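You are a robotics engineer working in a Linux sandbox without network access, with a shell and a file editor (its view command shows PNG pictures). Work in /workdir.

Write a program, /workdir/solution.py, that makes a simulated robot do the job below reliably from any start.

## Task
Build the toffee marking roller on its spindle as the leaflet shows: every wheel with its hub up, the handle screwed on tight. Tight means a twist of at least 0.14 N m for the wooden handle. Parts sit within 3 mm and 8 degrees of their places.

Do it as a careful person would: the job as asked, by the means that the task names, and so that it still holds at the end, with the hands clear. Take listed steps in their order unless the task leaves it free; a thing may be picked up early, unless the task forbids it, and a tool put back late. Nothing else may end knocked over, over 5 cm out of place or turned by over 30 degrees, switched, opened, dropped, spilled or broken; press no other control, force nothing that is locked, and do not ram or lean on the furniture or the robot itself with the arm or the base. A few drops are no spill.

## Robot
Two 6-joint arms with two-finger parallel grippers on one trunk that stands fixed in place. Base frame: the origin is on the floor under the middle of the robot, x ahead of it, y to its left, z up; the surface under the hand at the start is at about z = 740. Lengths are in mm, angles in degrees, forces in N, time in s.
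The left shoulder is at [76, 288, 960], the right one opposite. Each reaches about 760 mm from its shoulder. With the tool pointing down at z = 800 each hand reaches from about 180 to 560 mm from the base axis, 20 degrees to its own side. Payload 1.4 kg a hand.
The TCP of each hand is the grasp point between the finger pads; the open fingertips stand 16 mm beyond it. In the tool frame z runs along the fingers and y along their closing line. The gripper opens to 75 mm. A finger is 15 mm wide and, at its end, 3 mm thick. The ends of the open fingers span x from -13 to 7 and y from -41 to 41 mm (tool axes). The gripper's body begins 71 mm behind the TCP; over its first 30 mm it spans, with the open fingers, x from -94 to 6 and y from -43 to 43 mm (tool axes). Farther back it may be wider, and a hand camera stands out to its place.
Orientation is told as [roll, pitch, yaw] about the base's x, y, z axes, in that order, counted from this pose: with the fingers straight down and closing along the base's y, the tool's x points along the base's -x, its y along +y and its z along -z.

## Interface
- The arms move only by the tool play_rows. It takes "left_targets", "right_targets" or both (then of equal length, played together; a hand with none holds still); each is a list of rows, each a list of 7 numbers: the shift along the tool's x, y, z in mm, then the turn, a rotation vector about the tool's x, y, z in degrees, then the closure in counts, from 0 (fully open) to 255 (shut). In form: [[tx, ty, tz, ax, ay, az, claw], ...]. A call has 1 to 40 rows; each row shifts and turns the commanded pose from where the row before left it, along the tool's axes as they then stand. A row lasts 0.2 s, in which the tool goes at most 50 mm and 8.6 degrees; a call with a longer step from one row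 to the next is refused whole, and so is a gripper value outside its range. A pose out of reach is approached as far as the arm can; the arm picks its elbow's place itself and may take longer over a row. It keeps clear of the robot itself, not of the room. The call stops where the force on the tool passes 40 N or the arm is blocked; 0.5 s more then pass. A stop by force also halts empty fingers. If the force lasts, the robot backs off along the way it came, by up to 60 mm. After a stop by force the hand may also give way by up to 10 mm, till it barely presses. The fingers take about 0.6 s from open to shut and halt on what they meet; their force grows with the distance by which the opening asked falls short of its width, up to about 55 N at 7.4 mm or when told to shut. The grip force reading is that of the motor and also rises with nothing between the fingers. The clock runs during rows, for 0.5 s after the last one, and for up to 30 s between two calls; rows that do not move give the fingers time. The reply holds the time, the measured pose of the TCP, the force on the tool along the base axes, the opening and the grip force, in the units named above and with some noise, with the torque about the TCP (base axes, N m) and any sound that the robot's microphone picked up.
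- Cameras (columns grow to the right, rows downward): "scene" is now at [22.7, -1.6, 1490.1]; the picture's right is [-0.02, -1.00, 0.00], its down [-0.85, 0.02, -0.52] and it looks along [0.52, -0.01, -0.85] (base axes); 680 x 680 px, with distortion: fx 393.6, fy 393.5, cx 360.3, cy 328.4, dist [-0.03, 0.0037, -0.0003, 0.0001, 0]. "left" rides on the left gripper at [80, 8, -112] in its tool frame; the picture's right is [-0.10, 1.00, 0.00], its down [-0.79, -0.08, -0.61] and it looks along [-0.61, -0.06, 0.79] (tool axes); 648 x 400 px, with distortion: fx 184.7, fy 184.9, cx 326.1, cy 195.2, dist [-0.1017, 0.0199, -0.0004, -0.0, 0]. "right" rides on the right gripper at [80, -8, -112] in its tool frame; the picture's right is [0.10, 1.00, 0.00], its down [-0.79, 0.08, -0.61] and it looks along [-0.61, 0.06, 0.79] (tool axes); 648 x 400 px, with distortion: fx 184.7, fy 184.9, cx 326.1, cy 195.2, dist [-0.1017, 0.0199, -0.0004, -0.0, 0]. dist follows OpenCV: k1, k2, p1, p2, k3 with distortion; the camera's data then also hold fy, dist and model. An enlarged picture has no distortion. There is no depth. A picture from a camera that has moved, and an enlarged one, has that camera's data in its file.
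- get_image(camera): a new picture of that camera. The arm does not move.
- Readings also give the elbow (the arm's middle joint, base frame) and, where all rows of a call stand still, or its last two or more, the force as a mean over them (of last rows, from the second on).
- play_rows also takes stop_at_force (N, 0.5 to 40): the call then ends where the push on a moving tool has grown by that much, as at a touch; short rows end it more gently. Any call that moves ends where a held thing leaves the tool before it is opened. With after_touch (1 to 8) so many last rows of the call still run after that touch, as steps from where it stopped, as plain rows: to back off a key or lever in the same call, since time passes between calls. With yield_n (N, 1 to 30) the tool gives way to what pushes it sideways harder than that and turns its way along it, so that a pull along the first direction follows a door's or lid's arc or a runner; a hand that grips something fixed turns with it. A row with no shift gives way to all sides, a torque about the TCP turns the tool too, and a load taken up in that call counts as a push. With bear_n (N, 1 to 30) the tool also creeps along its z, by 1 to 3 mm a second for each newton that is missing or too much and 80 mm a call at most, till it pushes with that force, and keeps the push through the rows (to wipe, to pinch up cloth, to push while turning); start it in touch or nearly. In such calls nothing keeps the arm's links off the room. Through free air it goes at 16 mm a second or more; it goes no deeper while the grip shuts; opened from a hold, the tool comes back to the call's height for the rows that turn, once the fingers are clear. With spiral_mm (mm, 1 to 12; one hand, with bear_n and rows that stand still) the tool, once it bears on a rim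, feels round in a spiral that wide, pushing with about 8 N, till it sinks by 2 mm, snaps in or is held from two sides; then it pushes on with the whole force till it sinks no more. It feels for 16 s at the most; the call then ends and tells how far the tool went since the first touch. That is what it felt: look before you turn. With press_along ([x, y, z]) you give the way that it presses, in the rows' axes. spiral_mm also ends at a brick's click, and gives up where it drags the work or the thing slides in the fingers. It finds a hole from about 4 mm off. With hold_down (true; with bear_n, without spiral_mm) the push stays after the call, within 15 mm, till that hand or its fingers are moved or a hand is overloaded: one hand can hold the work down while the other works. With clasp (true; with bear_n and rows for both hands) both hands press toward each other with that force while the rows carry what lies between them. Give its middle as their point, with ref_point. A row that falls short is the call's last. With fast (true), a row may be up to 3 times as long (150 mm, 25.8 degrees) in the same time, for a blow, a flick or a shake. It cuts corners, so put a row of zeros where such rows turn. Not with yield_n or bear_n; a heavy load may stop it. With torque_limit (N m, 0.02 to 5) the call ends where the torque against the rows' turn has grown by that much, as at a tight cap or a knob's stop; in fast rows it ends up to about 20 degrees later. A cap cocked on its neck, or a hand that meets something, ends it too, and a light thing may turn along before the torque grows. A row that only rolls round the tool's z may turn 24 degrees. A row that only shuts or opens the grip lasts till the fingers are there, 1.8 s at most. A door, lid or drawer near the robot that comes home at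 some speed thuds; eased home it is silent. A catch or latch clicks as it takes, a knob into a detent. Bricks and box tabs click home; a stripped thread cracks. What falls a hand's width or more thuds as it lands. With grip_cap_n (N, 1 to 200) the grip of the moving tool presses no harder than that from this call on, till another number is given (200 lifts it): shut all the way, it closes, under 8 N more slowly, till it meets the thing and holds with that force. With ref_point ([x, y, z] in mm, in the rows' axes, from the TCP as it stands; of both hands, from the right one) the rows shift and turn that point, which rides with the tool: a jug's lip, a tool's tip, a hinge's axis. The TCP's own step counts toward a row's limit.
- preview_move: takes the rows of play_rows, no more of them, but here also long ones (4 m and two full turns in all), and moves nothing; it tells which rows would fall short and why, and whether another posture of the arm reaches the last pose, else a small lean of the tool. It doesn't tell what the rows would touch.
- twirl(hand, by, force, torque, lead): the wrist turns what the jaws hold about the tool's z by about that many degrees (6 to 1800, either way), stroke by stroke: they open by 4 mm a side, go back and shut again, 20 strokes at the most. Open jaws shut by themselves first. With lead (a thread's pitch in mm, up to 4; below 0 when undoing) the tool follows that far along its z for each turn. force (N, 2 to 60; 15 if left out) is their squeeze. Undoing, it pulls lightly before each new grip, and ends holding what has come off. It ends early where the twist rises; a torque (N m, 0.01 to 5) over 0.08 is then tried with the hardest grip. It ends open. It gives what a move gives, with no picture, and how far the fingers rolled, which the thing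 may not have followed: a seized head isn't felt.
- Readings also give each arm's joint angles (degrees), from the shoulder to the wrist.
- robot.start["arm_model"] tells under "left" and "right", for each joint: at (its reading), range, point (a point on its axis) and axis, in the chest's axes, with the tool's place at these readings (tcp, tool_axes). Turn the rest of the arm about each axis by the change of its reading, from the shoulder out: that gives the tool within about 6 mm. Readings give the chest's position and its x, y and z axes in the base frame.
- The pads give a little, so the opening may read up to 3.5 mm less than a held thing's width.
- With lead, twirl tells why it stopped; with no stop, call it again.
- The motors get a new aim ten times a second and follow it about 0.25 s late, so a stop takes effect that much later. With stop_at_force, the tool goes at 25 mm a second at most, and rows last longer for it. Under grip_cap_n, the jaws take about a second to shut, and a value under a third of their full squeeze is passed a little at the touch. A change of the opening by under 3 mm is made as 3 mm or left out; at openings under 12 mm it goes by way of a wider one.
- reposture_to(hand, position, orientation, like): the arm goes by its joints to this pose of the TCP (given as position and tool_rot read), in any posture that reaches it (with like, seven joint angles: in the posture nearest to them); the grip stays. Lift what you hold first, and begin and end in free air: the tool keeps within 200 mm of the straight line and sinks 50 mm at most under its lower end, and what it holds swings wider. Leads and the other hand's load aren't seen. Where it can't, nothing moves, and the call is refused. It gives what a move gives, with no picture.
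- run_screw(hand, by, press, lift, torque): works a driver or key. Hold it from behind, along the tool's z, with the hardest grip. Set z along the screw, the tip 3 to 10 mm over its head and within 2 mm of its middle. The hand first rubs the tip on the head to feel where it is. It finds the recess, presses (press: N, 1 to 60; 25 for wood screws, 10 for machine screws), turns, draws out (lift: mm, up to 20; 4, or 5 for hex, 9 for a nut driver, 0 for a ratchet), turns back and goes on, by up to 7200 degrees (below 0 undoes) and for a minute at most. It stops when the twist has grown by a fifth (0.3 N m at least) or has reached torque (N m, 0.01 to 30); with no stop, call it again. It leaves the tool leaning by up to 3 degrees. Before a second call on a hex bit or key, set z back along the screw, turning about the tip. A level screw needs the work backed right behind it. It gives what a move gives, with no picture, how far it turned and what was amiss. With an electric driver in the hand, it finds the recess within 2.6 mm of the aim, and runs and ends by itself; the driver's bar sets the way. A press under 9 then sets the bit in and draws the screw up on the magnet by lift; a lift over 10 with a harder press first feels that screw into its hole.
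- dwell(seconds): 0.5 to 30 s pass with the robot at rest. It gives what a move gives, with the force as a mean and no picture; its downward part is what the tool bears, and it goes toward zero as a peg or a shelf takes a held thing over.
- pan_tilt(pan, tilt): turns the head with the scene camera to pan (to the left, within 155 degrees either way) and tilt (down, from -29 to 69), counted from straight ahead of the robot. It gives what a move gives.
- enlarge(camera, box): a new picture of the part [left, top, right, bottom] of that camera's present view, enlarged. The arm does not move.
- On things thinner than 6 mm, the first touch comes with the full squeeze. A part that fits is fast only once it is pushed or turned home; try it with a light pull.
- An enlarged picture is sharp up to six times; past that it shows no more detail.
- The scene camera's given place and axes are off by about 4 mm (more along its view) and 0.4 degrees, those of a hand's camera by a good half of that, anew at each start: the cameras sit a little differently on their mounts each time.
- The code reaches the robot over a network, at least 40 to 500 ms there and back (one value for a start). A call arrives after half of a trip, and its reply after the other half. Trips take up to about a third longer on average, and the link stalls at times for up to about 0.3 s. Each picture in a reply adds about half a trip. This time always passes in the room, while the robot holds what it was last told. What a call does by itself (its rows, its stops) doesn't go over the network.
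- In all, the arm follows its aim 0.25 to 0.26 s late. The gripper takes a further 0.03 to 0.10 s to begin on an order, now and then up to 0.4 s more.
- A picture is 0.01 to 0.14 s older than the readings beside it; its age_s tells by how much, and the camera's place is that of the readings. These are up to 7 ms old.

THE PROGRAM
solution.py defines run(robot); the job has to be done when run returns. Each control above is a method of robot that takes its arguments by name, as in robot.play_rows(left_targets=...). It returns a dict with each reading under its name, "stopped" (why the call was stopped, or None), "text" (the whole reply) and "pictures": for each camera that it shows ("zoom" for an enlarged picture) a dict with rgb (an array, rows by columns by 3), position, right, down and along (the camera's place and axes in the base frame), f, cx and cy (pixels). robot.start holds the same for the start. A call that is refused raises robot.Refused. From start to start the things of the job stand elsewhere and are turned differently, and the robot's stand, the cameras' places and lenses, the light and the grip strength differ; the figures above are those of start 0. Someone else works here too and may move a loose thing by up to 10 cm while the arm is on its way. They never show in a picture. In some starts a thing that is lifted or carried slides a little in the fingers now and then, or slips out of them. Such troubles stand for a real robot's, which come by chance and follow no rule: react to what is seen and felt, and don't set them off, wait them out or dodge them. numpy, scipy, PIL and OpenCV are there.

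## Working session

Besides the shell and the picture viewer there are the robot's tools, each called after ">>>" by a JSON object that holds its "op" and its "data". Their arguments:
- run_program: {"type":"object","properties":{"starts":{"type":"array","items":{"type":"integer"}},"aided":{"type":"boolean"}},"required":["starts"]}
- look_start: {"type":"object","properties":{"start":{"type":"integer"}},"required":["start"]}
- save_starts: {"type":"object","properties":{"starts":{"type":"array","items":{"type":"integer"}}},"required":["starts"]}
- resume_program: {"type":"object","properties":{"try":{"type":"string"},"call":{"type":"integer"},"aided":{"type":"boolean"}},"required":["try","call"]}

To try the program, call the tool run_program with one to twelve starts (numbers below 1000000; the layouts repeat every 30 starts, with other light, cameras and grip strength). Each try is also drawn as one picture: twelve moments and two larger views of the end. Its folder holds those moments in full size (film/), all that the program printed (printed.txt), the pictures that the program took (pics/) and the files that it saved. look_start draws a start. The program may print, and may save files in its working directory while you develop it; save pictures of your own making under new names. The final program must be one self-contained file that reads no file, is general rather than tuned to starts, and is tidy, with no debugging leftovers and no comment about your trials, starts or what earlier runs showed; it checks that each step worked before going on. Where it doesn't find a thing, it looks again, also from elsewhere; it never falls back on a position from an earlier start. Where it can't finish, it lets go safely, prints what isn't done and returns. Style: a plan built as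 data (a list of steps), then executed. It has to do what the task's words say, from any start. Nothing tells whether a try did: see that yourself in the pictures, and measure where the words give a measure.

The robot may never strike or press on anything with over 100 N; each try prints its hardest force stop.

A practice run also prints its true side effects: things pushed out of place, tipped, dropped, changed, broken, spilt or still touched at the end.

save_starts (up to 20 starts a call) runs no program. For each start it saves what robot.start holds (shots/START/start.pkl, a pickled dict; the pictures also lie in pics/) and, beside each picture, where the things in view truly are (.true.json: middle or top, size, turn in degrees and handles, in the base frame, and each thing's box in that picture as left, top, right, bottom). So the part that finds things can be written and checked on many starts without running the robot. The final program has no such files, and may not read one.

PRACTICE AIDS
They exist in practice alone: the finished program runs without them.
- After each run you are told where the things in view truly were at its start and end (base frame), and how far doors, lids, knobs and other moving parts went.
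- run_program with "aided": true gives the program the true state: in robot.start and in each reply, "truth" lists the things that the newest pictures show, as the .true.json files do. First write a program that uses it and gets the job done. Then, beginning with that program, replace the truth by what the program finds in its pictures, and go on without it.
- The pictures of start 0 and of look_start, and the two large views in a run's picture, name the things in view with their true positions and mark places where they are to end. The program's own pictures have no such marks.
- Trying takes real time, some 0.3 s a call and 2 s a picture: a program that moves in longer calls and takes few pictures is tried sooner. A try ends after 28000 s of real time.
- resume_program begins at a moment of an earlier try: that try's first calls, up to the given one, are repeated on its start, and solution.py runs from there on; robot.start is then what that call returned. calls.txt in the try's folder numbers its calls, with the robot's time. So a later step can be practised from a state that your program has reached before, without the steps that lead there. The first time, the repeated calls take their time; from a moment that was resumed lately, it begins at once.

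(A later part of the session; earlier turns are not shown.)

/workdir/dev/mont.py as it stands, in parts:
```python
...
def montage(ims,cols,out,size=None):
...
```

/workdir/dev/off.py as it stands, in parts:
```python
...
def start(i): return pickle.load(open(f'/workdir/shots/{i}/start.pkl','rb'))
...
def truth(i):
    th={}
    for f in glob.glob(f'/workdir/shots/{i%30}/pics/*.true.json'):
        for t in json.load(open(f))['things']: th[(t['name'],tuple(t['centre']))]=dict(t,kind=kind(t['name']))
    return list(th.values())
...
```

```bash
cd /workdir; cat src/e_motion.py
```

```text
# ---------------------------------------------------------------------------------------------
# Keeping clear, finding routes and moving the soft arms
# ---------------------------------------------------------------------------------------------

LEAST_STEP = np.array([0.12, 0.35, 0.28, 0.5, 0.45, 0.33])  # of a joint that breaks loose
JOINT_SETS = [list(chosen) for count in range(1, 7) for chosen in itertools.combinations(range(6), count)]
ROBOT_BOXES = [((-70, -412, 850), (163, 412, 900)), ((-90, -110, 0), (110, 110, 900)), ((-75, -55, 0), (35, 55, 1600))]


class Trouble(Exception):
    """A step did not work out."""


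class Stopped(Trouble):
    """The robot ended a move early."""


def friction(hand, q):
    """How far a command leads a sliding joint either way, and the middle of that dead band."""
    load = gravity_load(hand, q)
    band = (0.36, 0.29, 0.16, 1.09, 1.1, 0.86) + abs(load) * (0, 0.144, 0.157, 0.18, 0, 0)
    return band, load * (0, -0.027, -0.05, 0, 0, 0)


def hand_balls(hand, opening):
    """Balls (x, y, z, radius) that cover the gripper and its camera, in tool axes."""
    balls = [(x, 0, -84, 22) for x in (-14, -44, -74)]
    balls += [(-44, 0, -110, 36), (-44, 0, -140, 36), (-82, 0, -108, 22), (89, 8 * SIDE[hand], -123, 19)]
    balls += [(x, 8 * SIDE[hand], -122, 8) for x in (0, 15, 30, 45, 60)]
    for side in (-1, 1):
        balls += [(x, side * 40, -78, 22) for x in (-16, -44, -72)]
        balls += [(x, side * (opening / 2 + 0.75 * radius), z, radius) for x, z, radius in (
            (-1, 9, 5), (-7, -4, 8), (-6, -20, 11), (-26, -20, 10), (-6, -42, 15), (-28, -42, 16),
            (-52, -44, 16), (-78, -56, 16))]
    return np.array(balls, float)


def arm_balls(hand, q, tool_balls):
    """Balls that cover the arm and what rides on its tool, in the base frame."""
    tcp, axes, (_, top, elbow, wrist, cuff, _), joint_axes = chain(hand, q)
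    out = np.cross(cuff - wrist, joint_axes[1]) / 74
    links = [(*top + (elbow - top) * t, 46) for t in (0.6, 0.8)] + [(*elbow, 58)]
    links += [(*elbow + (wrist - elbow) * t, 48 - 10 * t) for t in (0.2, 0.4, 0.6, 0.8)]
    links += [(*wrist, 44), (*cuff, 40), (*cuff + 55 * out, 42), (*wrist + 30 * out, 40)]
    return np.vstack([np.c_[tool_balls[:, :3] @ axes.T + tcp, tool_balls[:, 3]], links])


def signed_distance(beyond):
    return norm(np.maximum(beyond, 0), axis=-1) + np.minimum(beyond.max(-1), 0)


class Room:
    """Boxes (low and high corner), turned slabs and upright posts (x, y, radius, top) to keep clear of."""

    def __init__(self, boxes=(), posts=(), slabs=()):
        self.boxes = np.array([*ROBOT_BOXES, *boxes], float)
        self.posts = np.array(posts, float).reshape(-1, 4)
        self.slabs = list(slabs)

    def gaps(self, balls):
        points = balls[:, None, :3]
        gaps = [signed_distance(np.maximum(self.boxes[:, 0] - points, points - self.boxes[:, 1]))]
        radial = norm(points[..., :2] - self.posts[:, :2], axis=-1) - self.posts[:, 2]
        gaps.append(signed_distance(np.stack([radial, points[..., 2] - self.posts[:, 3]], -1)))
        gaps += [signed_distance(abs((points - centre) @ axes) - half) for centre, axes, half in self.slabs]
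        return np.hstack(gaps).min(1) - balls[:, 3]


def straight_path(hand, start, tcp, axes):
    """Joint angles along the tool's straight way to a pose, or None where the arm cannot follow."""
    tcp0, axes0 = forward(hand, start)
    spin = turn_of(axes @ axes0.T)
    count = max(1, math.ceil(max(norm(tcp - tcp0) / 12, norm(spin) / 3)))
    path = [start]
    for share in np.arange(1, count + 1) / count:
        q = inverse(hand, tcp0 + (tcp - tcp0) * share, turn(spin * share) @ axes0)
        if margin(q) < min(4, margin(start) - 0.1) or abs(q - path[-1]).max() > 12:
            return None
        path.append(q)
    return path[1:]


def joint_path(start, goal):
    count = max(1, math.ceil(abs(goal - start).max() / 2.5))
    return list(np.linspace(start, goal, count + 1)[1:])


def find_route(hand, start, goal, gap, wanted=22):
    """A path that keeps the wanted gap, less so only near its two ends; None if there is none."""
    ends = [(forward(hand, q)[0], gap(q)) for q in (start, goal)]

    def free(q):
        tcp = forward(hand, q)[0]
        return gap(q) >= min(wanted, *[room - 1.5 + 0.15 * norm(tcp - end) for end, room in ends])

    def leg(first, last):
        for path in (straight_path(hand, first, *forward(hand, last)), joint_path(first, last)):
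            if path and all(map(free, path[::-1][::2])):
                return path
        return None

    if path := leg(start, goal):
        return path
    random = np.random.default_rng(0)
    vias = [start + (goal - start) * random.uniform(-0.1, 1.1) + random.normal(size=6) * random.uniform(4, 28)
            for _ in range(500)]
    vias = sorted((q for q in vias if margin(q) > 6 and gap(q) > wanted),
                  key=lambda q: norm(q - start) + norm(q - goal))
    heads, tails = [], []
    for via in vias[:150]:
        head, tail = leg(start, via), leg(via, goal)
        if head and tail:
            return head + tail
        heads += [head] if head else []
        tails += [(via, tail)] if tail else []
    for head, (via, tail) in itertools.product(heads[:14], tails[:14]):
        if middle := leg(head[-1], via):
            return head + middle + tail
    return None


class Link:
    """The robot with its latest readings."""

    def __init__(self, robot):
        self.robot, self.reading = robot, robot.start

    def call(self, control, **arguments):
        try:
            reply = getattr(self.robot, control)(**arguments)
        except self.robot.Refused as refusal:
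            raise Trouble(f"{control} was refused: {refusal}") from refusal
        if "left_position" in reply:
            self.reading = reply
        return reply


class Arm:
    """One arm. Paths and poses are true ones; only `read` and `command` are in the motors' terms."""

    def __init__(self, hand, link, estimate):
        self.hand, self.link, self.estimate = hand, link, estimate
        self.command, self.claw, self.load = None, 0, np.zeros((0, 4))

    @property
    def read(self):
        return inverse(self.hand, *pose_of(self.link.reading, self.hand))

    @property
    def joints(self):
        return self.read + self.estimate.joint_error(self.hand, self.read)

    @property
    def tool(self):
        return forward(self.hand, self.joints)

    @property
    def opening(self):
        return self.link.reading[self.hand + "_width"]

    def point(self, offset):
        tcp, axes = self.tool
        return tcp + axes @ offset

    def tool_balls(self):
        return np.vstack([hand_balls(self.hand, self.opening), self.load])

    def anchor(self):
        """Sets the command to where the arm stands, so that rows count from a known pose."""
        here = self.read
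        tcp, axes = forward(self.hand, here)
        angles = Rotation.from_matrix(axes @ TOOL_DOWN).as_euler("xyz", degrees=True)
        self.link.call("reposture_to", hand=self.hand, position=tcp.tolist(), orientation=angles.tolist())
        self.command = here

    def strain(self):
        """How far the command leads each joint, in dead bands."""
        if self.command is None:
            self.anchor()
        band, middle = friction(self.hand, self.read)
        return (self.command - self.read - middle) / band

    def leading(self, reading, strain):
        band, middle = friction(self.hand, reading)
        return reading + middle + strain * band

    def play(self, commands, still=0, **options):
        """Runs through commanded joint angles; raises Trouble where it does not get to their end."""
        if self.command is None:
            self.anchor()
        commands, rows = [self.command, *commands], []
        for before, after in zip(commands, commands[1:]):
            (tcp0, axes0), (tcp, axes) = forward(self.hand, before), forward(self.hand, after)
            spin = turn_of(axes0.T @ axes)
            count = max(1, math.ceil(max(norm(tcp - tcp0) / 48, norm(spin) / 8.4)))
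            rows += [[*((tcp - tcp0) @ axes0 @ turn(spin * k / count) / count).tolist(),
                      *(spin / count).tolist(), self.claw] for k in range(count)]
        rows += [[0] * 6 + [self.claw]] * still
        self.command = None
        for first in range(0, len(rows), 40):
            reply = self.link.call("play_rows", **{self.hand + "_targets": rows[first:first + 40]}, **options)
            if reply["stopped"]:
                self.command = self.read if "now the measured one" in reply["stopped"] else None
                raise Stopped(reply["stopped"])
            if any("out of reach" in key for key in reply):
                raise Trouble(f"the {self.hand} arm fell short")
        self.command = commands[-1]

    def follow(self, path, every=2, still=2, **options):
        """Follows a path, with the command leading each joint by its friction."""
        strain, commands = self.strain().clip(-1, 1), []
        readings = [self.read] + [self.estimate.reading_for(self.hand, q) for q in path]
        for before, after in zip(readings, readings[1:]):
            strain = (strain + 6 * (after - before)).clip(-1, 1)
            commands.append(self.leading(after, strain))
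        self.play(commands[::-1][::every][::-1], still, **options)

    def glide(self, tcp, axes, every=1, **options):
        """Goes straight to a tool pose."""
        path = straight_path(self.hand, self.joints, tcp, axes)
        if path is None:
            raise Trouble(f"the {self.hand} arm cannot go straight there")
        self.follow(path, every, **options)

    def shift(self, offset):
        tcp, axes = self.tool
        self.glide(tcp + offset, axes)

    def grip(self, opening, **options):
        self.claw = int(round(255 * (1 - opening / 75)))
        self.play([], still=1, **options)

    def settle(self, offset, target, axes, within=(0.8, 0.8, 2.0), lean=1.0, tries=14):
        """Nudges the joints till a point of the tool is at the target; tells whether it got there.

        Joints stick and slip, so each nudge uses the few of them that promise the least error.
        """
        weights = 1 / np.array([*within, lean, lean, 3 * lean])
        pushed, boldness = np.zeros(6), np.full(6, 0.75)
        for attempt in range(tries + 1):
            tcp, now, points, joint_axes = chain(self.hand, self.joints)
            point = tcp + now @ offset
            error = np.r_[target - point, turn_of(axes @ now.T)] * weights
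            if abs(error).max() < 1 or attempt == tries:
                self.relax()
                return abs(error).max() < 1
            slopes = np.c_[np.radians(np.cross(joint_axes, point - points)), joint_axes].T * weights[:, None]

            def outcome(chosen):
                part, least, step = slopes[:, chosen], LEAST_STEP[chosen], np.zeros(6)
                step[chosen] = wish = np.linalg.solve(part.T @ part + 0.02 * np.eye(len(chosen)), part.T @ error)
                likely = np.sign(wish) * np.maximum(abs(wish), 0.85 * least)
                return norm(error - part @ likely) ** 2 + norm(part * least / 3) ** 2, step

            step = min(map(outcome, JOINT_SETS), key=lambda result: result[0])[1]
            way, strain, band = np.sign(step), self.strain(), friction(self.hand, self.read)[0]
            boldness[way * pushed < 0] *= 0.6
            wanted, fresh = abs(step) / band, boldness + abs(step) / band
            further = way * strain + np.maximum(0.6 * wanted, 0.4 * LEAST_STEP / band)
            push = np.where(way == pushed, further, fresh).clip(None, wanted + 2)
            command = self.leading(self.read, np.where(way, way * push, strain.clip(-0.35, 0.35)))
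            self.play([(self.command + 3 * command) / 4, command], still=1)
            pushed = way

    def relax(self):
        """Takes the strain off the joints, so that they do not creep."""
        self.play([self.leading(self.read, self.strain().clip(-0.3, 0.3))])
```

```bash
cd /workdir/dev; cat mk.py x0.py x1.py x4.py x5.py off.py mont.py lg.py
```

```text
"""usage: mk.py [extra files] -> dev/lib.py (library) and solution.py (library + extras)"""
import sys,glob
src=[open(f).read().rstrip('\n')+'\n' for f in sorted(glob.glob('/workdir/src/[a-z]_*.py'))]
lib='\n\n'.join(src)
open('/workdir/dev/lib.py','w').write(lib)
open('/workdir/solution.py','w').write(lib+''.join('\n\n'+open('/workdir/dev/'+f).read() for f in sys.argv[1:]))
import pickle
np.set_printoptions(precision=1,suppress=True,linewidth=200)
LOG=[]
_call=Link.call
def _logged(self,control,**k):
    r=_call(self,control,**k)
    LOG.append((control,k,{a:b for a,b in r.items() if a not in('pictures','text')},list(r.get('pictures',{}))))
    if r.get('stopped') or 'sound' in r['text'] or 'heard' in r['text'] or 'out of reach' in r['text']: print('   !!',len(LOG),control,r.get('stopped'),[(a,b) for a,b in r.items() if not a.startswith(('left_','right_','chest','head','time','text','pictures','truth','stopped','right joints','left joints'))])
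    return r
Link.call=_logged
def save(): pickle.dump(LOG,open('log.pkl','wb'))
def kind_of(name):
    for k in('wheel','red','blue','collar','handle','spindle','leaflet'):
        if k in name: return k
class Cell:
    def __init__(s,robot):
        s.link=Link(robot);s.est=Estimate(robot.start);s.arms={h:Arm(h,s.link,s.est) for h in SIDE};s.parts={}
    def picture(s,cam):
        r=s.link.call('get_image',camera=cam);s.truth=r.get('truth');return s.est.view(cam,r['pictures'][cam])
    def zoom(s,cam,points):
        if cam in SIDE:
            tcp,ax=s.arms[cam].tool;off,m=s.est.mounts[cam];e=s.est.get((cam,'camera'))
            uv=s.lens[cam].project(points,(tcp+ax@(off+m@e[3:]),ax@m))
        else: uv=s.lens[cam].project(points)
        w,h=s.lens[cam].size;lo,hi=uv.min(0).clip(0,(w-20,h-20)),uv.max(0).clip(20,(w,h))
        r=s.link.call('enlarge',camera=cam,box=[int(lo[0]),int(lo[1]),int(hi[0]+1),int(hi[1]+1)]);s.truth=r.get('truth')
        return s.est.view(cam,r['pictures']['zoom'])
    def room(s,skip=()):
        x,y=s.est.get('spindle')
        boxes=[((x-35,y-35,0),(x+35,y+35,798)),((x-14,y-58,0),(x+14,y+58,750)),((x-325,y+455,0),(x+900,y+2000,2500)),((x-390,y+490,0),(x,y+560,2500)),
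                 ((x+60,y-2000,0),(x+900,y-470,930)),((x+470,-2000,0),(3000,2000,2500)),((x+190,y-70,0),(x+400,y+430,1060)),((x-240,y-425,0),(x+460,y+425,TABLE))]
        posts=[(x,y,6,1010),(x,y,17,836)]+[(*s.est.get(n),42 if k=='handle' else RADIUS[k],TABLE+(24 if k=='handle' else HEIGHT[k])) for n,k in s.parts.items() if n not in skip]
        return Room(boxes,posts)
    def gap(s,h,skip=(),opening=None):
        a=s.arms[h];o=s.arms['left' if h=='right' else 'right'];room=s.room(skip);ob=arm_balls(o.hand,o.joints,o.tool_balls())
        tb=a.tool_balls() if opening is None else hand_balls(h,opening)
        def g(q):
            B=arm_balls(h,q,tb)
            return min(room.gaps(B).min(),(norm(B[:,None,:3]-ob[:,:3],axis=2)-B[:,3:]-ob[:,3]).min()-10)
        return g
    def go(s,h,q,skip=()):
        a=s.arms[h];path=find_route(h,a.joints,q,s.gap(h,skip))
        if path is None: raise Trouble('no route')
        a.follow(path,3 if len(path)>12 else 2)
    def marks(s,v):
        m=colour_masks(v.rgb);B={k:blobs(m[k]) for k in('wheel','red','blue')};opts=[]
        for name,k in s.parts.items():
            if k not in B: continue
            P=s.est.place(name);off=np.array([0,0,HEIGHT[k]/2])
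            if (P-v.position)@v.axes[:,2]<.4*norm(P-v.position): continue
            c,a=centre_and_area(v.project(SHAPES[k].points+P));u=v.project(P+off)
            opts.append([Sighting(name,off,b+u-c,.5) for b,ab in B[k] if .8<ab/a<1.35 and norm(b-c)<50])
        return s.est.learn(v,s.est.match(v,opts))
    def fingers(s,h):
        a=s.arms[h];v=s.zoom(h,[a.point((6,y,z)) for y in(-62,62) for z in(30,-10)]);tcp,ax=v.tool;S=[]
        for side in(-1,1):
            tip,root=finger(side,75);f=locate(v,Shape([tip]),ax,tcp,9,[(root,ax,tcp,1.)])
            o=CORNER+(0,side*38,0);S.append(Sighting('tool',o,v.project(f.values+ax@o),.6));print('finger',h,round(f.score,2),(f.values-tcp)@ax)
        s.est.learn(v,S);print(s.est.get((h,'camera')))
def park_q(h): return inverse(h,np.array([200,SIDE[h]*300.,975]),tool_axes(SIDE[h]*(0 if h=='left' else 12),12))
def aided_setup(robot,hands=('left','right')):
    c=Cell(robot);c.lens={h:View(h,robot.start['pictures'][h]) for h in SIDE}
    for h,a in c.arms.items(): a.follow(joint_path(a.joints,park_q(h)),3)
    c.link.call('pan_tilt',pan=0,tilt=55);c.lens['scene']=c.picture('scene')
    for i,t in enumerate(c.truth):
        k=kind_of(t['name'])
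        if k=='spindle': c.est.add(k,t['centre'][:2],[.1,.1])
        elif k!='leaflet':
            c.est.add(f'{k}{i}',t['centre'][:2],[.35,.35]);c.parts[f'{k}{i}']=k
            if k=='handle': c.handle=(f'{k}{i}',t['yaw']+180)
    c.marks(c.lens['scene'])
    S=c.est.place('spindle')
    for h in hands:
        a=c.arms[h];m=SIDE[h]
        for i,(dx,dy,z,az,tilt) in enumerate(((-110,230,160,-15,0),(-150,240,110,-45,35),(-60,150,130,10,35),(-20,250,110,-70,30),(-130,120,170,-10,45))):
            q=inverse(h,S+(dx,m*dy,z),tool_axes(m*az,tilt))
            if margin(q)<6 or c.gap(h)(q)<22: print('skip',i,margin(q));continue
            c.go(h,q)
            if i==0: c.fingers(h)
            print('marks',len(c.marks(c.picture(h))))
        c.go(h,park_q(h))
    return c
def nearest(c,k,P):
    T=[t for t in c.truth if kind_of(t['name'])==k]
    return min(T,key=lambda t:norm(np.array(t['centre'])-P)) if T else None
def cube(P,r): return P+r*np.array(list(itertools.product((-1,1),repeat=3)))
FLOOR={'wheel':3.5,'red':0.,'blue':0.,'collar':0.}
def look_part(c,h,name):
    k=c.parts[name];a=c.arms[h];P=c.est.place(name);off=UP*HEIGHT[k]/2
    v=c.zoom(h,SHAPES[k].points*(1+14/RADIUS[k],1+14/RADIUS[k],2)+P-off)
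    f=locate(v,SHAPES[k],EYE,P,8,finger_screens(v.tool,a.opening),depth=5)
    c.est.learn(v,[Sighting(name,off,v.project(f.values+off),.7)])
    print('  look',name,round(f.score,2),'fit-pred',f.values-P,'G-P',a.point(CORNER)-c.est.place(name),len(LOG));return f
def pick(c,h,name,az,tilt):
    a=c.arms[h];k=c.parts[name];R=tool_axes(az,tilt);P=c.est.place(name,FLOOR[k])
    a.grip(2*RADIUS[k]+18 if k!='wheel' else 42)
    c.go(h,inverse(h,P+(0,0,40)-R@CORNER,R));look_part(c,h,name)
    a.glide(P+(0,0,12)-R@CORNER,R);look_part(c,h,name)
    for z,w in((6,(2,2,2.5)),(2,(1.5,1.5,1.6))):
        n=len(LOG);ok=a.settle(CORNER,P+(0,0,z),R,w,1.2);print('  settle',ok,len(LOG)-n,a.point(CORNER)-P,turn_of(a.tool[1]@R.T))
    look_part(c,h,name)
    a.grip(0);print('  shut',a.opening,c.link.reading[h+'_finger_force'],a.point(CORNER)-P)
    tcp,ax=a.tool;held=((c.est.place(name)-tcp)@ax*(1,0,1),ax.T@UP)
    del c.parts[name];a.shift((0,0,50));a.load=np.array([[*held[0]+held[1]*HEIGHT[k]/2,max(RADIUS[k],15)]])
    c.zoom(h,cube(a.point(held[0]),30));t=nearest(c,k,a.point(held[0]));print('  lifted',t['centre']-a.point(held[0]+held[1]*HEIGHT[k]/2),t['tilt'],a.opening)
    return held
def upright(ax,up):
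    w=np.cross(ax@up,UP);return turn(np.degrees(w)*(math.asin(min(1,norm(w)))/max(norm(w),1e-9)))@ax
def thread(c,h,k,held,az,tilt,depth=60):
    a=c.arms[h];foot,up=held;R=upright(tool_axes(az,tilt),up);T=c.est.place('spindle',TIP)
    c.go(h,inverse(h,T+(0,0,35)-R@foot,R));a.follow(straight_path(h,a.joints,T+(0,0,9)-R@foot,R),1)
    corr=np.zeros(3)
    for i in range(2):
        c.zoom(h,cube(T,30));t=nearest(c,k,T);corr=t['centre']-a.point(foot+up*HEIGHT[k]/2);print('  hover',corr,t['tilt'])
        n=len(LOG);ok=a.settle(foot,T+(0,0,5)-corr,R,(.7,.7,2),1.);print('  settle',ok,len(LOG)-n,a.point(foot)+corr-T)
    def rep(d):
        c.zoom(h,cube(a.point(foot),30));t=nearest(c,k,a.point(foot));print('  down',d,a.point(foot)+corr-T,t['centre']-T-UP*HEIGHT[k]/2,t['tilt'],c.link.reading[h+'_ft_force'],a.opening,c.link.reading[h+'_finger_force'],a.strain())
    n=len(LOG);ok=a.settle(foot,T+(0,0,-6)-corr,R,(1,1,3),1.,5);print('  in',ok,len(LOG)-n);rep(-6)
    a.glide(T-corr+(0,0,-40)-R@foot,R);rep(-40)
    if depth>70:
        a.grip(0,grip_cap_n=8);rep('cap')
        G=T-corr+R@(CORNER-foot);R=tool_axes(az,64);a.glide(G+(0,0,-60)-R@CORNER,R);rep('tilt')
        a.glide(G+(0,0,-depth)-R@CORNER,R);rep(-depth)
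    elif depth>40: a.glide(T-corr+(0,0,-depth)-R@foot,R);rep(-depth)
    a.grip(50,grip_cap_n=200);a.load=np.zeros((0,4));a.shift(-60*rot_z(az)[:,0]+(0,0,20))
    c.picture(h);print('  after',[(t['centre'],t['tilt']) for t in c.truth if norm(t['centre'][:2]-T[:2])<20])
def hinfo(c,h,tag=''):
    a=c.arms[h];c.zoom(h,cube(a.point(np.zeros(3)),50));t=nearest(c,'handle',a.tool[0]);sp=nearest(c,'spindle',a.tool[0]);r=c.link.reading
    print(tag,len(LOG),'H',t['centre'],t['yaw'],t['tilt'],'S',sp and (sp['centre'],sp['yaw'],sp['tilt']),'az',round(heading(a.tool[1][:,2]),1),'z',round(a.tool[0][2],1),'F',r[h+'_ft_force'],r[h+'_ft_torque'][2],'w',a.opening,a.strain())
    return t
def pick_handle(c,h):
    a=c.arms[h];name,az=c.handle;P=c.est.place(name,12);R=tool_axes(az,0);d=rot_z(az)[:,0]
    G=P+d*7+UP*5.7;a.grip(46)
    c.go(h,inverse(h,G+(0,0,50),R));c.marks(c.picture(h));t=nearest(c,'handle',P)
    if norm(t['centre']-P)>4: c.est.add(name,t['centre'][:2],[.3,.3]);c.handle=(name,t['yaw']+180);return pick_handle(c,h)
    a.glide(G+(0,0,12),R);print(a.settle(np.zeros(3),G+(0,0,5),R,(2,2,2.5)),a.settle(np.zeros(3),G+(0,0,1),R,(2,2,1.6)))
    a.grip(0);tcp,ax=a.tool;foot=(P-41*d-tcp)@ax*(1,0,1);up=d@ax*(1,0,1);up/=norm(up);print(a.opening,foot,up)
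    del c.parts[name];a.shift((0,0,60));a.load=np.array([[*foot+up*s,15] for s in(10,30,50,70)]);hinfo(c,h,'lifted')
    return foot,up
def mount_handle(c,h,foot,up,az):
    a=c.arms[h];R=upright(tool_axes(az,90),up);T=c.est.place('spindle',TIP)
    c.go(h,inverse(h,T+(0,0,35)-R@foot,R));a.glide(T+(0,0,10)-R@foot,R)
    for i in range(2):
        t=hinfo(c,h,'hover');corr=t['centre']-a.point(foot+up*41);print(corr)
        print(a.settle(foot,T+(0,0,5)-corr,R,(.7,.7,2),1.))
    a.settle(foot,T+(0,0,-3)-corr,R,(1,1,2),1.,4);hinfo(c,h,'in')
    a.glide(T+(0,0,-12)-corr-R@foot,R);hinfo(c,h,'press')
    return T-corr
def arc(h,axis,tcp,R,by,dz=0):
    n=int(abs(by)/3)+1
    return [inverse(h,axis+rot_z(by*i/n)@(tcp-axis)+UP*dz*i/n,rot_z(by*i/n)@R) for i in range(1,n+1)]
def run(robot):
    try:
        c=aided_setup(robot,['right']);S=c.est.place('spindle');h='right';a=c.arms[h]
        foot,up=pick_handle(c,h);az=heading(S-shoulder(h))+40
        axis=mount_handle(c,h,foot,up,az)
        tcp,R=a.tool;cap=200;last=None
        for s in range(40):
            z=a.tool[0][2]-tcp[2];W=[];T=[]
            for k in range(6):
                a.follow(arc(h,axis,axis+rot_z(-15*k)@(tcp-axis)+UP*z,rot_z(-15*k)@R,-15),1);W.append(a.opening);T.append(c.link.reading[h+'_ft_torque'][2])
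            c.zoom(h,cube(a.point(np.zeros(3)),50));t=nearest(c,'handle',a.tool[0]);sp=nearest(c,'spindle',a.tool[0])
            if s%4==0 or s>15: print(s,cap,t['centre'][2],t['yaw'],sp and sp['yaw'],W,T,c.link.reading[h+'_finger_force'])
            if max(W)>25.5:
                cap={8:12,12:16,16:22,22:30,30:42,42:200,200:0}[cap]
                if not cap: break
            if s==1: cap=8
            a.grip(48)
            a.follow(arc(h,axis,axis+rot_z(-90)@(tcp-axis),rot_z(-90)@R,90),2);a.grip(0,grip_cap_n=cap)
        a.grip(48)
    finally: save()
from lib import *
import json,glob,pickle,os
from mont import montage
np.set_printoptions(precision=2,suppress=True,linewidth=200)
def loadview(path,camera=None):
    path=path.replace('.png','');c=json.load(open(path+'.json'));c['rgb']=cv2.imread(path+'.png')[:,:,::-1].copy()
    return View(camera or path.split('_')[-1],c)
def start(i): return pickle.load(open(f'/workdir/shots/{i}/start.pkl','rb'))
def kind(name):
    for k in('wheel','red','blue','collar','handle','spindle','leaflet'):
        if k in name: return k
def truth(i):
    th={}
    for f in glob.glob(f'/workdir/shots/{i%30}/pics/*.true.json'):
        for t in json.load(open(f))['things']: th[(t['name'],tuple(t['centre']))]=dict(t,kind=kind(t['name']))
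    return list(th.values())
def runpics(run):
    log=pickle.load(open(run+'/log.pkl','rb'));fs=[f[:-4] for f in sorted(glob.glob(run+'/pics/*.png')) if '/000_' not in f];out=[];last=None
    for n,k,r,p in log:
        if 'left_position' in r: last=r
        if p: out.append((fs[len(out)],k,last,r))
    return out
def rpy2R(r): return rot_z(r[2])@rot_y(r[1])@rot_x(r[0])@TOOL_DOWN
def draw(im,v,shape,R,p,screens=(),col=(0,255,0),k=1,o=(0,0)):
    X,n,_=shape.outline(v,R,p,screens)
    for u in ((v.project(X@R.T+p)-o)+.5)*k-.5: cv2.circle(im,(int(round(u[0])),int(round(u[1]))),1 if k>1 else 0,col,-1)
def bgr(v): return v.rgb[:,:,::-1].copy()
import cv2,numpy as np,sys
def montage(ims,cols,out,size=None):
    ims=[cv2.imread(i) if isinstance(i,str) else i for i in ims]
    w,h=size or (max(i.shape[1] for i in ims),max(i.shape[0] for i in ims))
    rows=(len(ims)+cols-1)//cols;M=np.zeros((rows*h,cols*w,3),np.uint8)
    for k,i in enumerate(ims):
        s=min(w/i.shape[1],h/i.shape[0])
        if size and s!=1: i=cv2.resize(i,None,fx=s,fy=s,interpolation=cv2.INTER_AREA)[:h,:w]
        M[k//cols*h:k//cols*h+i.shape[0],k%cols*w:k%cols*w+i.shape[1]]=i
    cv2.imwrite(out,M)
if __name__=='__main__':
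    a=sys.argv[1:];size=None
    if 'x' in a[0] and a[0][0].isdigit(): size=tuple(map(int,a.pop(0).split('x')))
    montage(a[1:],int(a[0]),'/workdir/pics/m.png',size)
import pickle,sys,numpy as np
np.set_printoptions(precision=1,suppress=True,linewidth=200)
run,a,b=sys.argv[1],int(sys.argv[2]),int(sys.argv[3])
for i,(n,k,r,p) in enumerate(pickle.load(open(f'/workdir/runs/{run}/log.pkl','rb'))[a-1:b],a):
    h='left' if 'left_targets' in k or k.get('hand')=='left' else 'right'
    rows=k.get(h+'_targets')
    if 'time' in r: print(i,n,h[0],len(rows or []),np.sum(rows,0)[:6] if rows else '',rows and rows[-1][6],'t',r['time'],r[h+'_position'],r[h+'_tool_rot'],'F',r[h+'_ft_force'],r[h+'_ft_torque'],'w',r[h+'_width'],r[h+'_finger_force'],r['stopped'] or '',r.get('heard',''))
    else: print(i,n,k)
```

```bash
cd /workdir; ls runs/008_start1 runs/008_start1/pics; cat dev/e4.py; cat shots/0/pics/000_scene.true.json | head -c 2500; echo; cat runs/008_start1/pics/011*.json
```

```text
runs/008_start1:
calls.txt
film
film.png
log.pkl
pics
printed.txt
solution.py

runs/008_start1/pics:
000_left.json
000_left.png
000_right.json
000_right.png
000_scene.json
000_scene.png
010_scene.json
010_scene.png
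011_zoom.json
011_zoom.png
012_zoom.json
012_zoom.png
013_zoom.json
013_zoom.png
014_zoom.json
014_zoom.png
def zoom(b,name,cam,P):
    uv=proj(cam,P);lo,hi=uv.min(0),uv.max(0);h,w=cam['rgb'].shape[:2]
    return b.call('enlarge',camera=name,box=[int(max(0,lo[0])),int(max(0,lo[1])),int(min(w,hi[0])),int(min(h,hi[1]))])['pictures']['zoom']
def find_block(c):
    X,Y=np.meshgrid(np.arange(200,800,4.),np.arange(-300,300,4.),indexing='ij')
    uv=proj(c,np.stack([X,Y,X*0+790],-1)).astype(np.float32)
    g=cv2.remap(cv2.blur(c['rgb'].mean(2).astype(np.float32),(3,3)),uv[...,0],uv[...,1],cv2.INTER_LINEAR)
    inner=cv2.blur(g,(15,15));side=cv2.blur(g,(5,15))
    sc=np.minimum(np.roll(side,20,1),np.roll(side,-20,1))/(inner+5)
    i=np.unravel_index(sc.argmax(),sc.shape);return np.array([X[i],Y[i]]),sc[i]
def run(robot):
    b=Bot(robot);A={h:JArm(b,h) for h in SIDE}
    for a in A.values(): a.sync();a.park()
    b.call('pan_tilt',pan=0,tilt=55)
    c=b.call('get_image',camera='scene')['pictures']['scene']
    S,sc=find_block(c);print(S,sc)
    box=lambda xs,ys,zs:np.array([[S[0]+x,S[1]+y,z] for x in xs for y in ys for z in zs])
    zoom(b,'scene',c,box((-260,330),(-30,440),(740,)))
    zoom(b,'scene',c,box((-260,330),(-440,30),(740,)))
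    zoom(b,'scene',c,box((-50,50),(-60,60),(740,1020)))
    zoom(b,'scene',c,box((170,400),(-100,450),(740,1030)))
    b.save()
{"time_s": 0.0, "things": [{"name": "brass marking wheel", "centre": [404.0, 76.0, 747.0], "size": [58.0, 55.0, 14.0], "yaw": -44.0, "tilt": 0, "foot_top_z": [740.0, 754.0], "box": [307, 347, 334, 371]}, {"name": "long red spacer", "centre": [369.0, -265.0, 753.0], "size": [24.0, 23.0, 26.0], "yaw": -95.0, "tilt": 0, "foot_top_z": [740.0, 766.0], "box": [476, 361, 492, 377]}, {"name": "brass marking wheel", "centre": [341.0, 189.0, 747.0], "size": [58.0, 55.0, 14.0], "yaw": 127.0, "tilt": 0, "foot_top_z": [740.0, 754.0], "box": [250, 374, 278, 401]}, {"name": "short blue spacer", "centre": [625.0, -231.0, 747.0], "size": [24.0, 23.0, 14.0], "yaw": -19.0, "tilt": 0, "foot_top_z": [740.0, 754.0], "box": [445, 269, 456, 280]}, {"name": "brass marking wheel", "centre": [516.0, -238.0, 747.0], "size": [58.0, 55.0, 14.0], "yaw": -44.0, "tilt": 0, "foot_top_z": [740.0, 754.0], "box": [446, 302, 472, 325]}, {"name": "short blue spacer", "centre": [527.0, 52.0, 747.0], "size": [24.0, 23.0, 14.0], "yaw": -118.0, "tilt": 0, "foot_top_z": [740.0, 754.0], "box": [327, 304, 338, 316]}, {"name": "brass marking wheel", "centre": [565.0, 231.0, 747.0], "size": [58.0, 55.0, 14.0], "yaw": 149.0, "tilt": 0, "foot_top_z": [740.0, 754.0]}, {"name": "long red spacer", "centre": [440.0, -137.0, 753.0], "size": [24.0, 23.0, 26.0], "yaw": -33.0, "tilt": 0, "foot_top_z": [740.0, 766.0], "box": [413, 333, 426, 348]}, {"name": "brass marking wheel", "centre": [624.0, 86.0, 747.0], "size": [58.0, 55.0, 14.0], "yaw": 55.0, "tilt": 0, "foot_top_z": [740.0, 754.0], "box": [307, 268, 332, 288]}, {"name": "steel collar", "centre": [699.0, -186.0, 745.0], "size": [32.0, 30.0, 11.0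], "yaw": -147.0, "tilt": 0, "foot_top_z": [740.0, 751.0], "box": [422, 246, 435, 259]}, {"name": "wooden handle", "centre": [351.0, -159.0, 752.0], "size": [24.0, 24.0, 82.0], "yaw": 133.0, "tilt": 90, "foot_top_z": [740.0, 764.0], "box": [417, 361, 452, 395]}, {"name": "roller spindle", "centre": [530.0, -50.0, 881.0], "size": [32.0, 32.0, 258.0], "yaw": -90.0, "tilt": 0, "foot_top_z": [752.0, 1010.0], "box": [371, 220, 386, 299]}]}
{"position": [26.7, 0.1, 1494.5], "right": [0.0005, -1.0, 0.0], "down": [-0.8199, -0.0004, -0.5724], "along": [0.5724, 0.0003, -0.8199], "f": 1070.8, "cx": 569.2, "cy": 263.9, "age_s": 0.036}
```

View /workdir/start0/pics/000_scene.png

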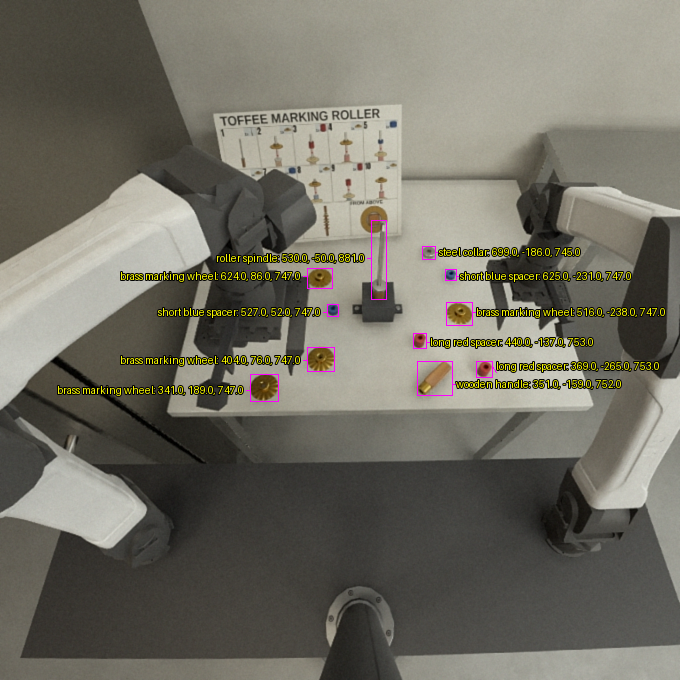

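```bash
cd /workdir; python3 dev/mont.py 560x420 3 runs/008_start{1,2,5,9,11,14}/pics/014_zoom.png runs/008_start{16,18,22}/pics/014_zoom.png; python3 -c "
import cv2,glob
for f in sorted(glob.glob('runs/008_start1/pics/*.png')): print(f,cv2.imread(f).shape)"
```

```text
runs/008_start1/pics/000_left.png (400, 648, 3)
runs/008_start1/pics/000_right.png (400, 648, 3)
runs/008_start1/pics/000_scene.png (680, 680, 3)
runs/008_start1/pics/010_scene.png (680, 680, 3)
runs/008_start1/pics/011_zoom.png (680, 680, 3)
runs/008_start1/pics/012_zoom.png (680, 680, 3)
runs/008_start1/pics/013_zoom.png (680, 680, 3)
runs/008_start1/pics/014_zoom.png (680, 680, 3)
```

View /workdir/pics/m.png

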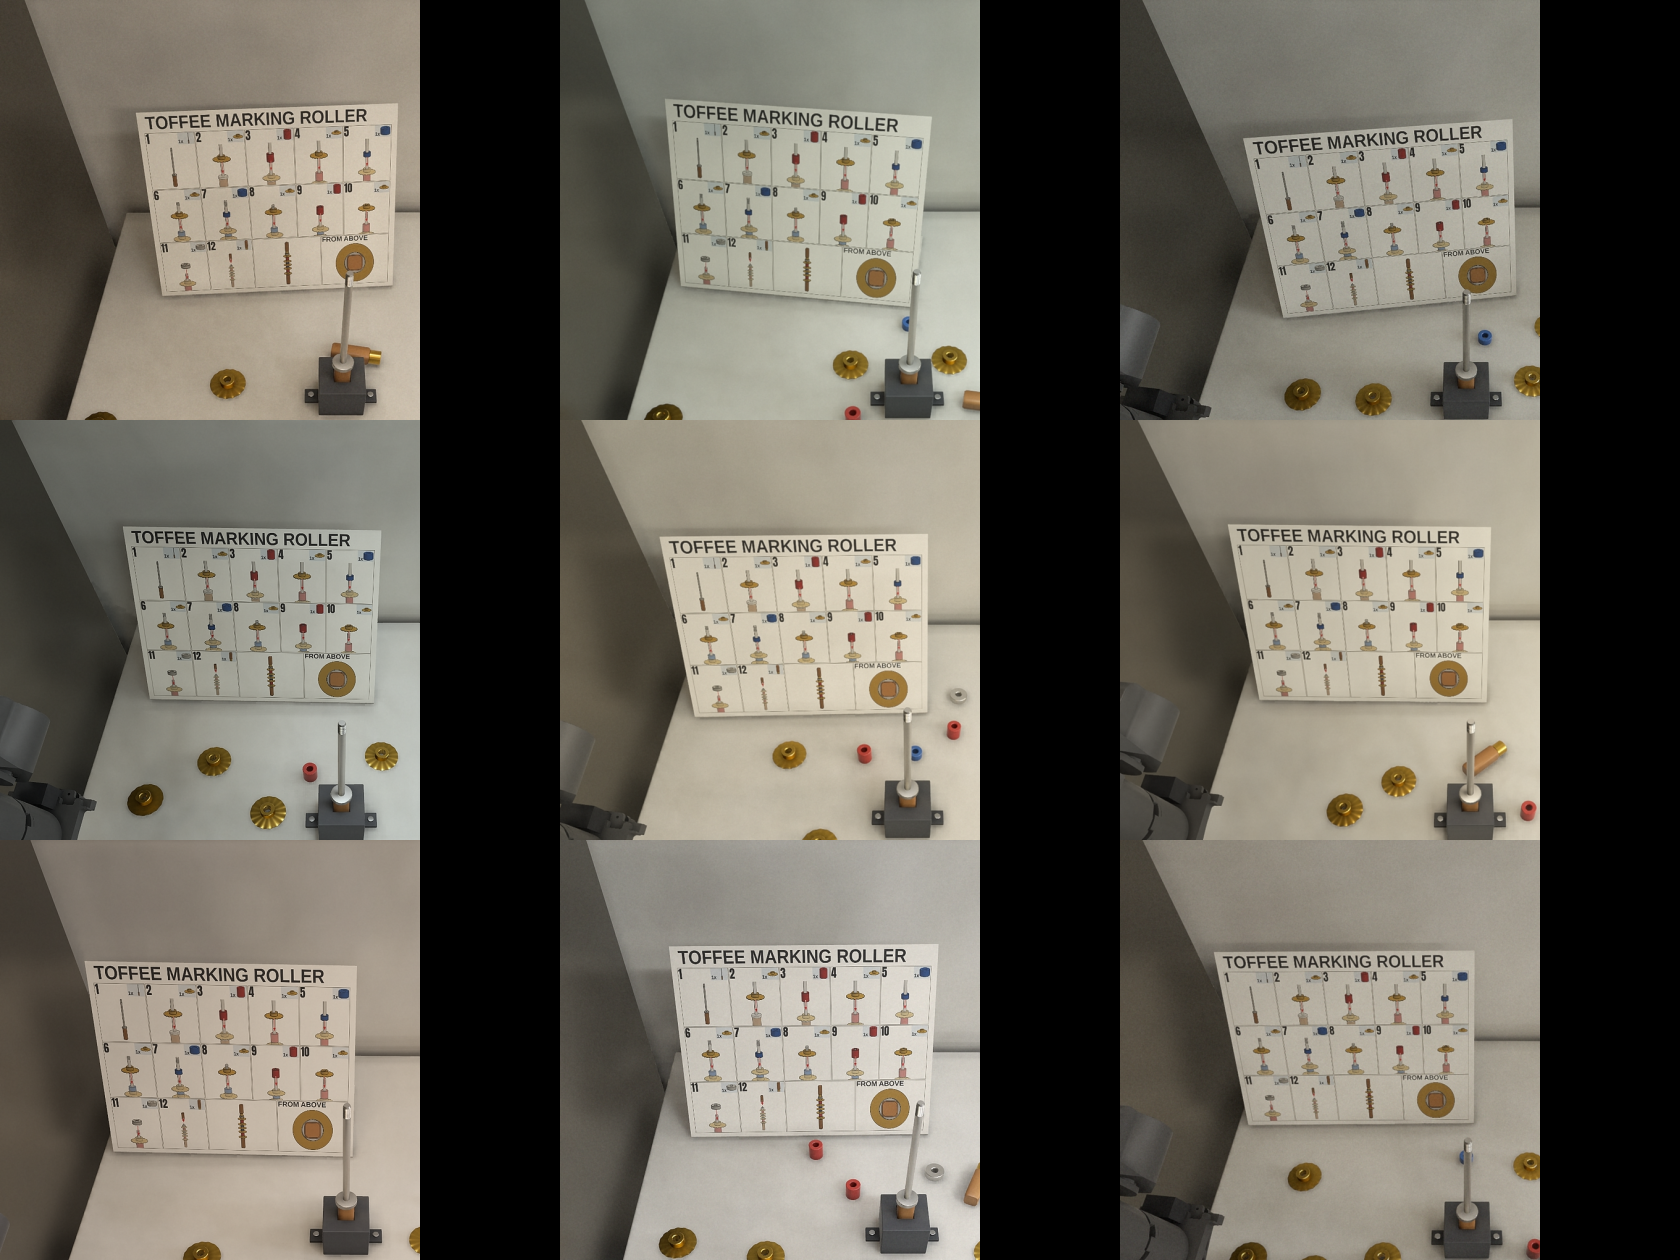

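```bash
cd /workdir/dev; cat > s1.py <<'E'
from off import *
for i in range(30):
    T=truth(i);s=[t for t in T if t['kind']=='spindle'];r=start(i)
    print(i,[(t['centre'][:2],t['yaw']) for t in s],[(t['centre'],t['yaw']) for t in T if t['kind']=='leaflet'],len(T),np.round(r['left_position']),np.round(r['right_position']))
ims=[]
for s in(1,2,9):
    im=cv2.imread(f'/workdir/runs/008_start{s}/pics/013_zoom.png');ims.append(cv2.resize(im[:,200:480],None,fx=1.6,fy=1.6,interpolation=cv2.INTER_CUBIC))
montage(ims,3,'/workdir/pics/m.png')
E
python3 s1.py
```

```text
0 [([530.0, -50.0], -90.0)] [] 12 [ 244.  122. 1031.] [ 398. -303.  883.]
1 [([530.0, -50.0], -90.0)] [] 12 [400. 302. 883.] [ 399. -306.  883.]
2 [([530.0, -50.0], -90.0)] [] 12 [ 249.  106. 1031.] [ 398. -301.  883.]
3 [([480.0, 0.0], -90.0)] [] 12 [ 240.  127. 1031.] [ 393. -304.  884.]
4 [([530.0, -50.0], -90.0)] [] 12 [ 247.  113. 1032.] [ 272. -452. 1026.]
5 [([430.0, 0.0], -90.0)] [] 12 [ 291.  164. 1029.] [ 398. -302.  882.]
6 [([530.0, -50.0], -90.0)] [] 12 [ 285.  174. 1031.] [ 399. -303.  883.]
7 [([530.0, -50.0], -90.0)] [] 12 [ 248.  113. 1032.] [ 255. -475. 1030.]
8 [([480.0, 50.0], -90.0)] [] 12 [ 278.  191. 1030.] [ 399. -300.  883.]
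9 [([380.0, 0.0], -90.0)] [] 12 [ 278.  186. 1030.] [ 399. -305.  884.]
10 [([480.0, 0.0], -90.0)] [] 12 [ 281.  184. 1030.] [ 253. -107. 1030.]
11 [([430.0, 0.0], -90.0)] [] 12 [ 304.  254. 1030.] [ 400. -301.  883.]
12 [([530.0, -50.0], -90.0)] [] 11 [ 245.  118. 1031.] [ 400. -304.  883.]
13 [([480.0, 50.0], -90.0)] [] 12 [ 297.  259. 1030.] [ 399. -302.  883.]
14 [([380.0, 0.0], -90.0)] [] 12 [ 276.  188. 1032.] [ 400. -303.  884.]
15 [([480.0, 0.0], -90.0)] [] 12 [ 281.  179. 1032.] [ 399. -295.  883.]
16 [([580.0, 0.0], -90.0)] [] 12 [ 291.  171. 1030.] [ 399. -302.  884.]
17 [([530.0, -50.0], -90.0)] [] 12 [ 242.  118. 1032.] [ 398. -301.  883.]
18 [([580.0, -100.0], -90.0)] [] 12 [ 249.  112. 1030.] [ 241. -125. 1032.]
19 [([430.0, 50.0], -90.0)] [] 12 [ 315.  244. 1029.] [ 399. -307.  883.]
20 [([480.0, 0.0], -90.0)] [] 12 [ 293.  162. 1031.] [ 271. -460. 1022.]
21 [([430.0, 0.0], -90.0)] [] 12 [ 297.  267. 1030.] [ 399. -304.  883.]
22 [([380.0, 0.0], -90.0)] [] 12 [ 292.  273. 1030.] [ 399. -304.  884.]
23 [([530.0, -50.0], -90.0)] [] 12 [ 251.  108. 1031.] [ 274. -449. 1026.]
24 [([430.0, 50.0], -90.0)] [] 12 [ 313.  241. 1030.] [ 398. -301.  883.]
25 [([530.0, -50.0], -90.0)] [] 12 [ 281.  181. 1030.] [ 399. -306.  883.]
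26 [([480.0, 0.0], -90.0)] [] 12 [ 247.  128. 1032.] [ 277. -444. 1025.]
27 [([480.0, 50.0], -90.0)] [] 12 [ 314.  243. 1030.] [ 398. -302.  884.]
28 [([530.0, -50.0], -90.0)] [] 11 [ 243.  119. 1033.] [ 399. -303.  883.]
29 [] [] 11 [ 309.  300. 1026.] [ 260. -460. 1031.]
```

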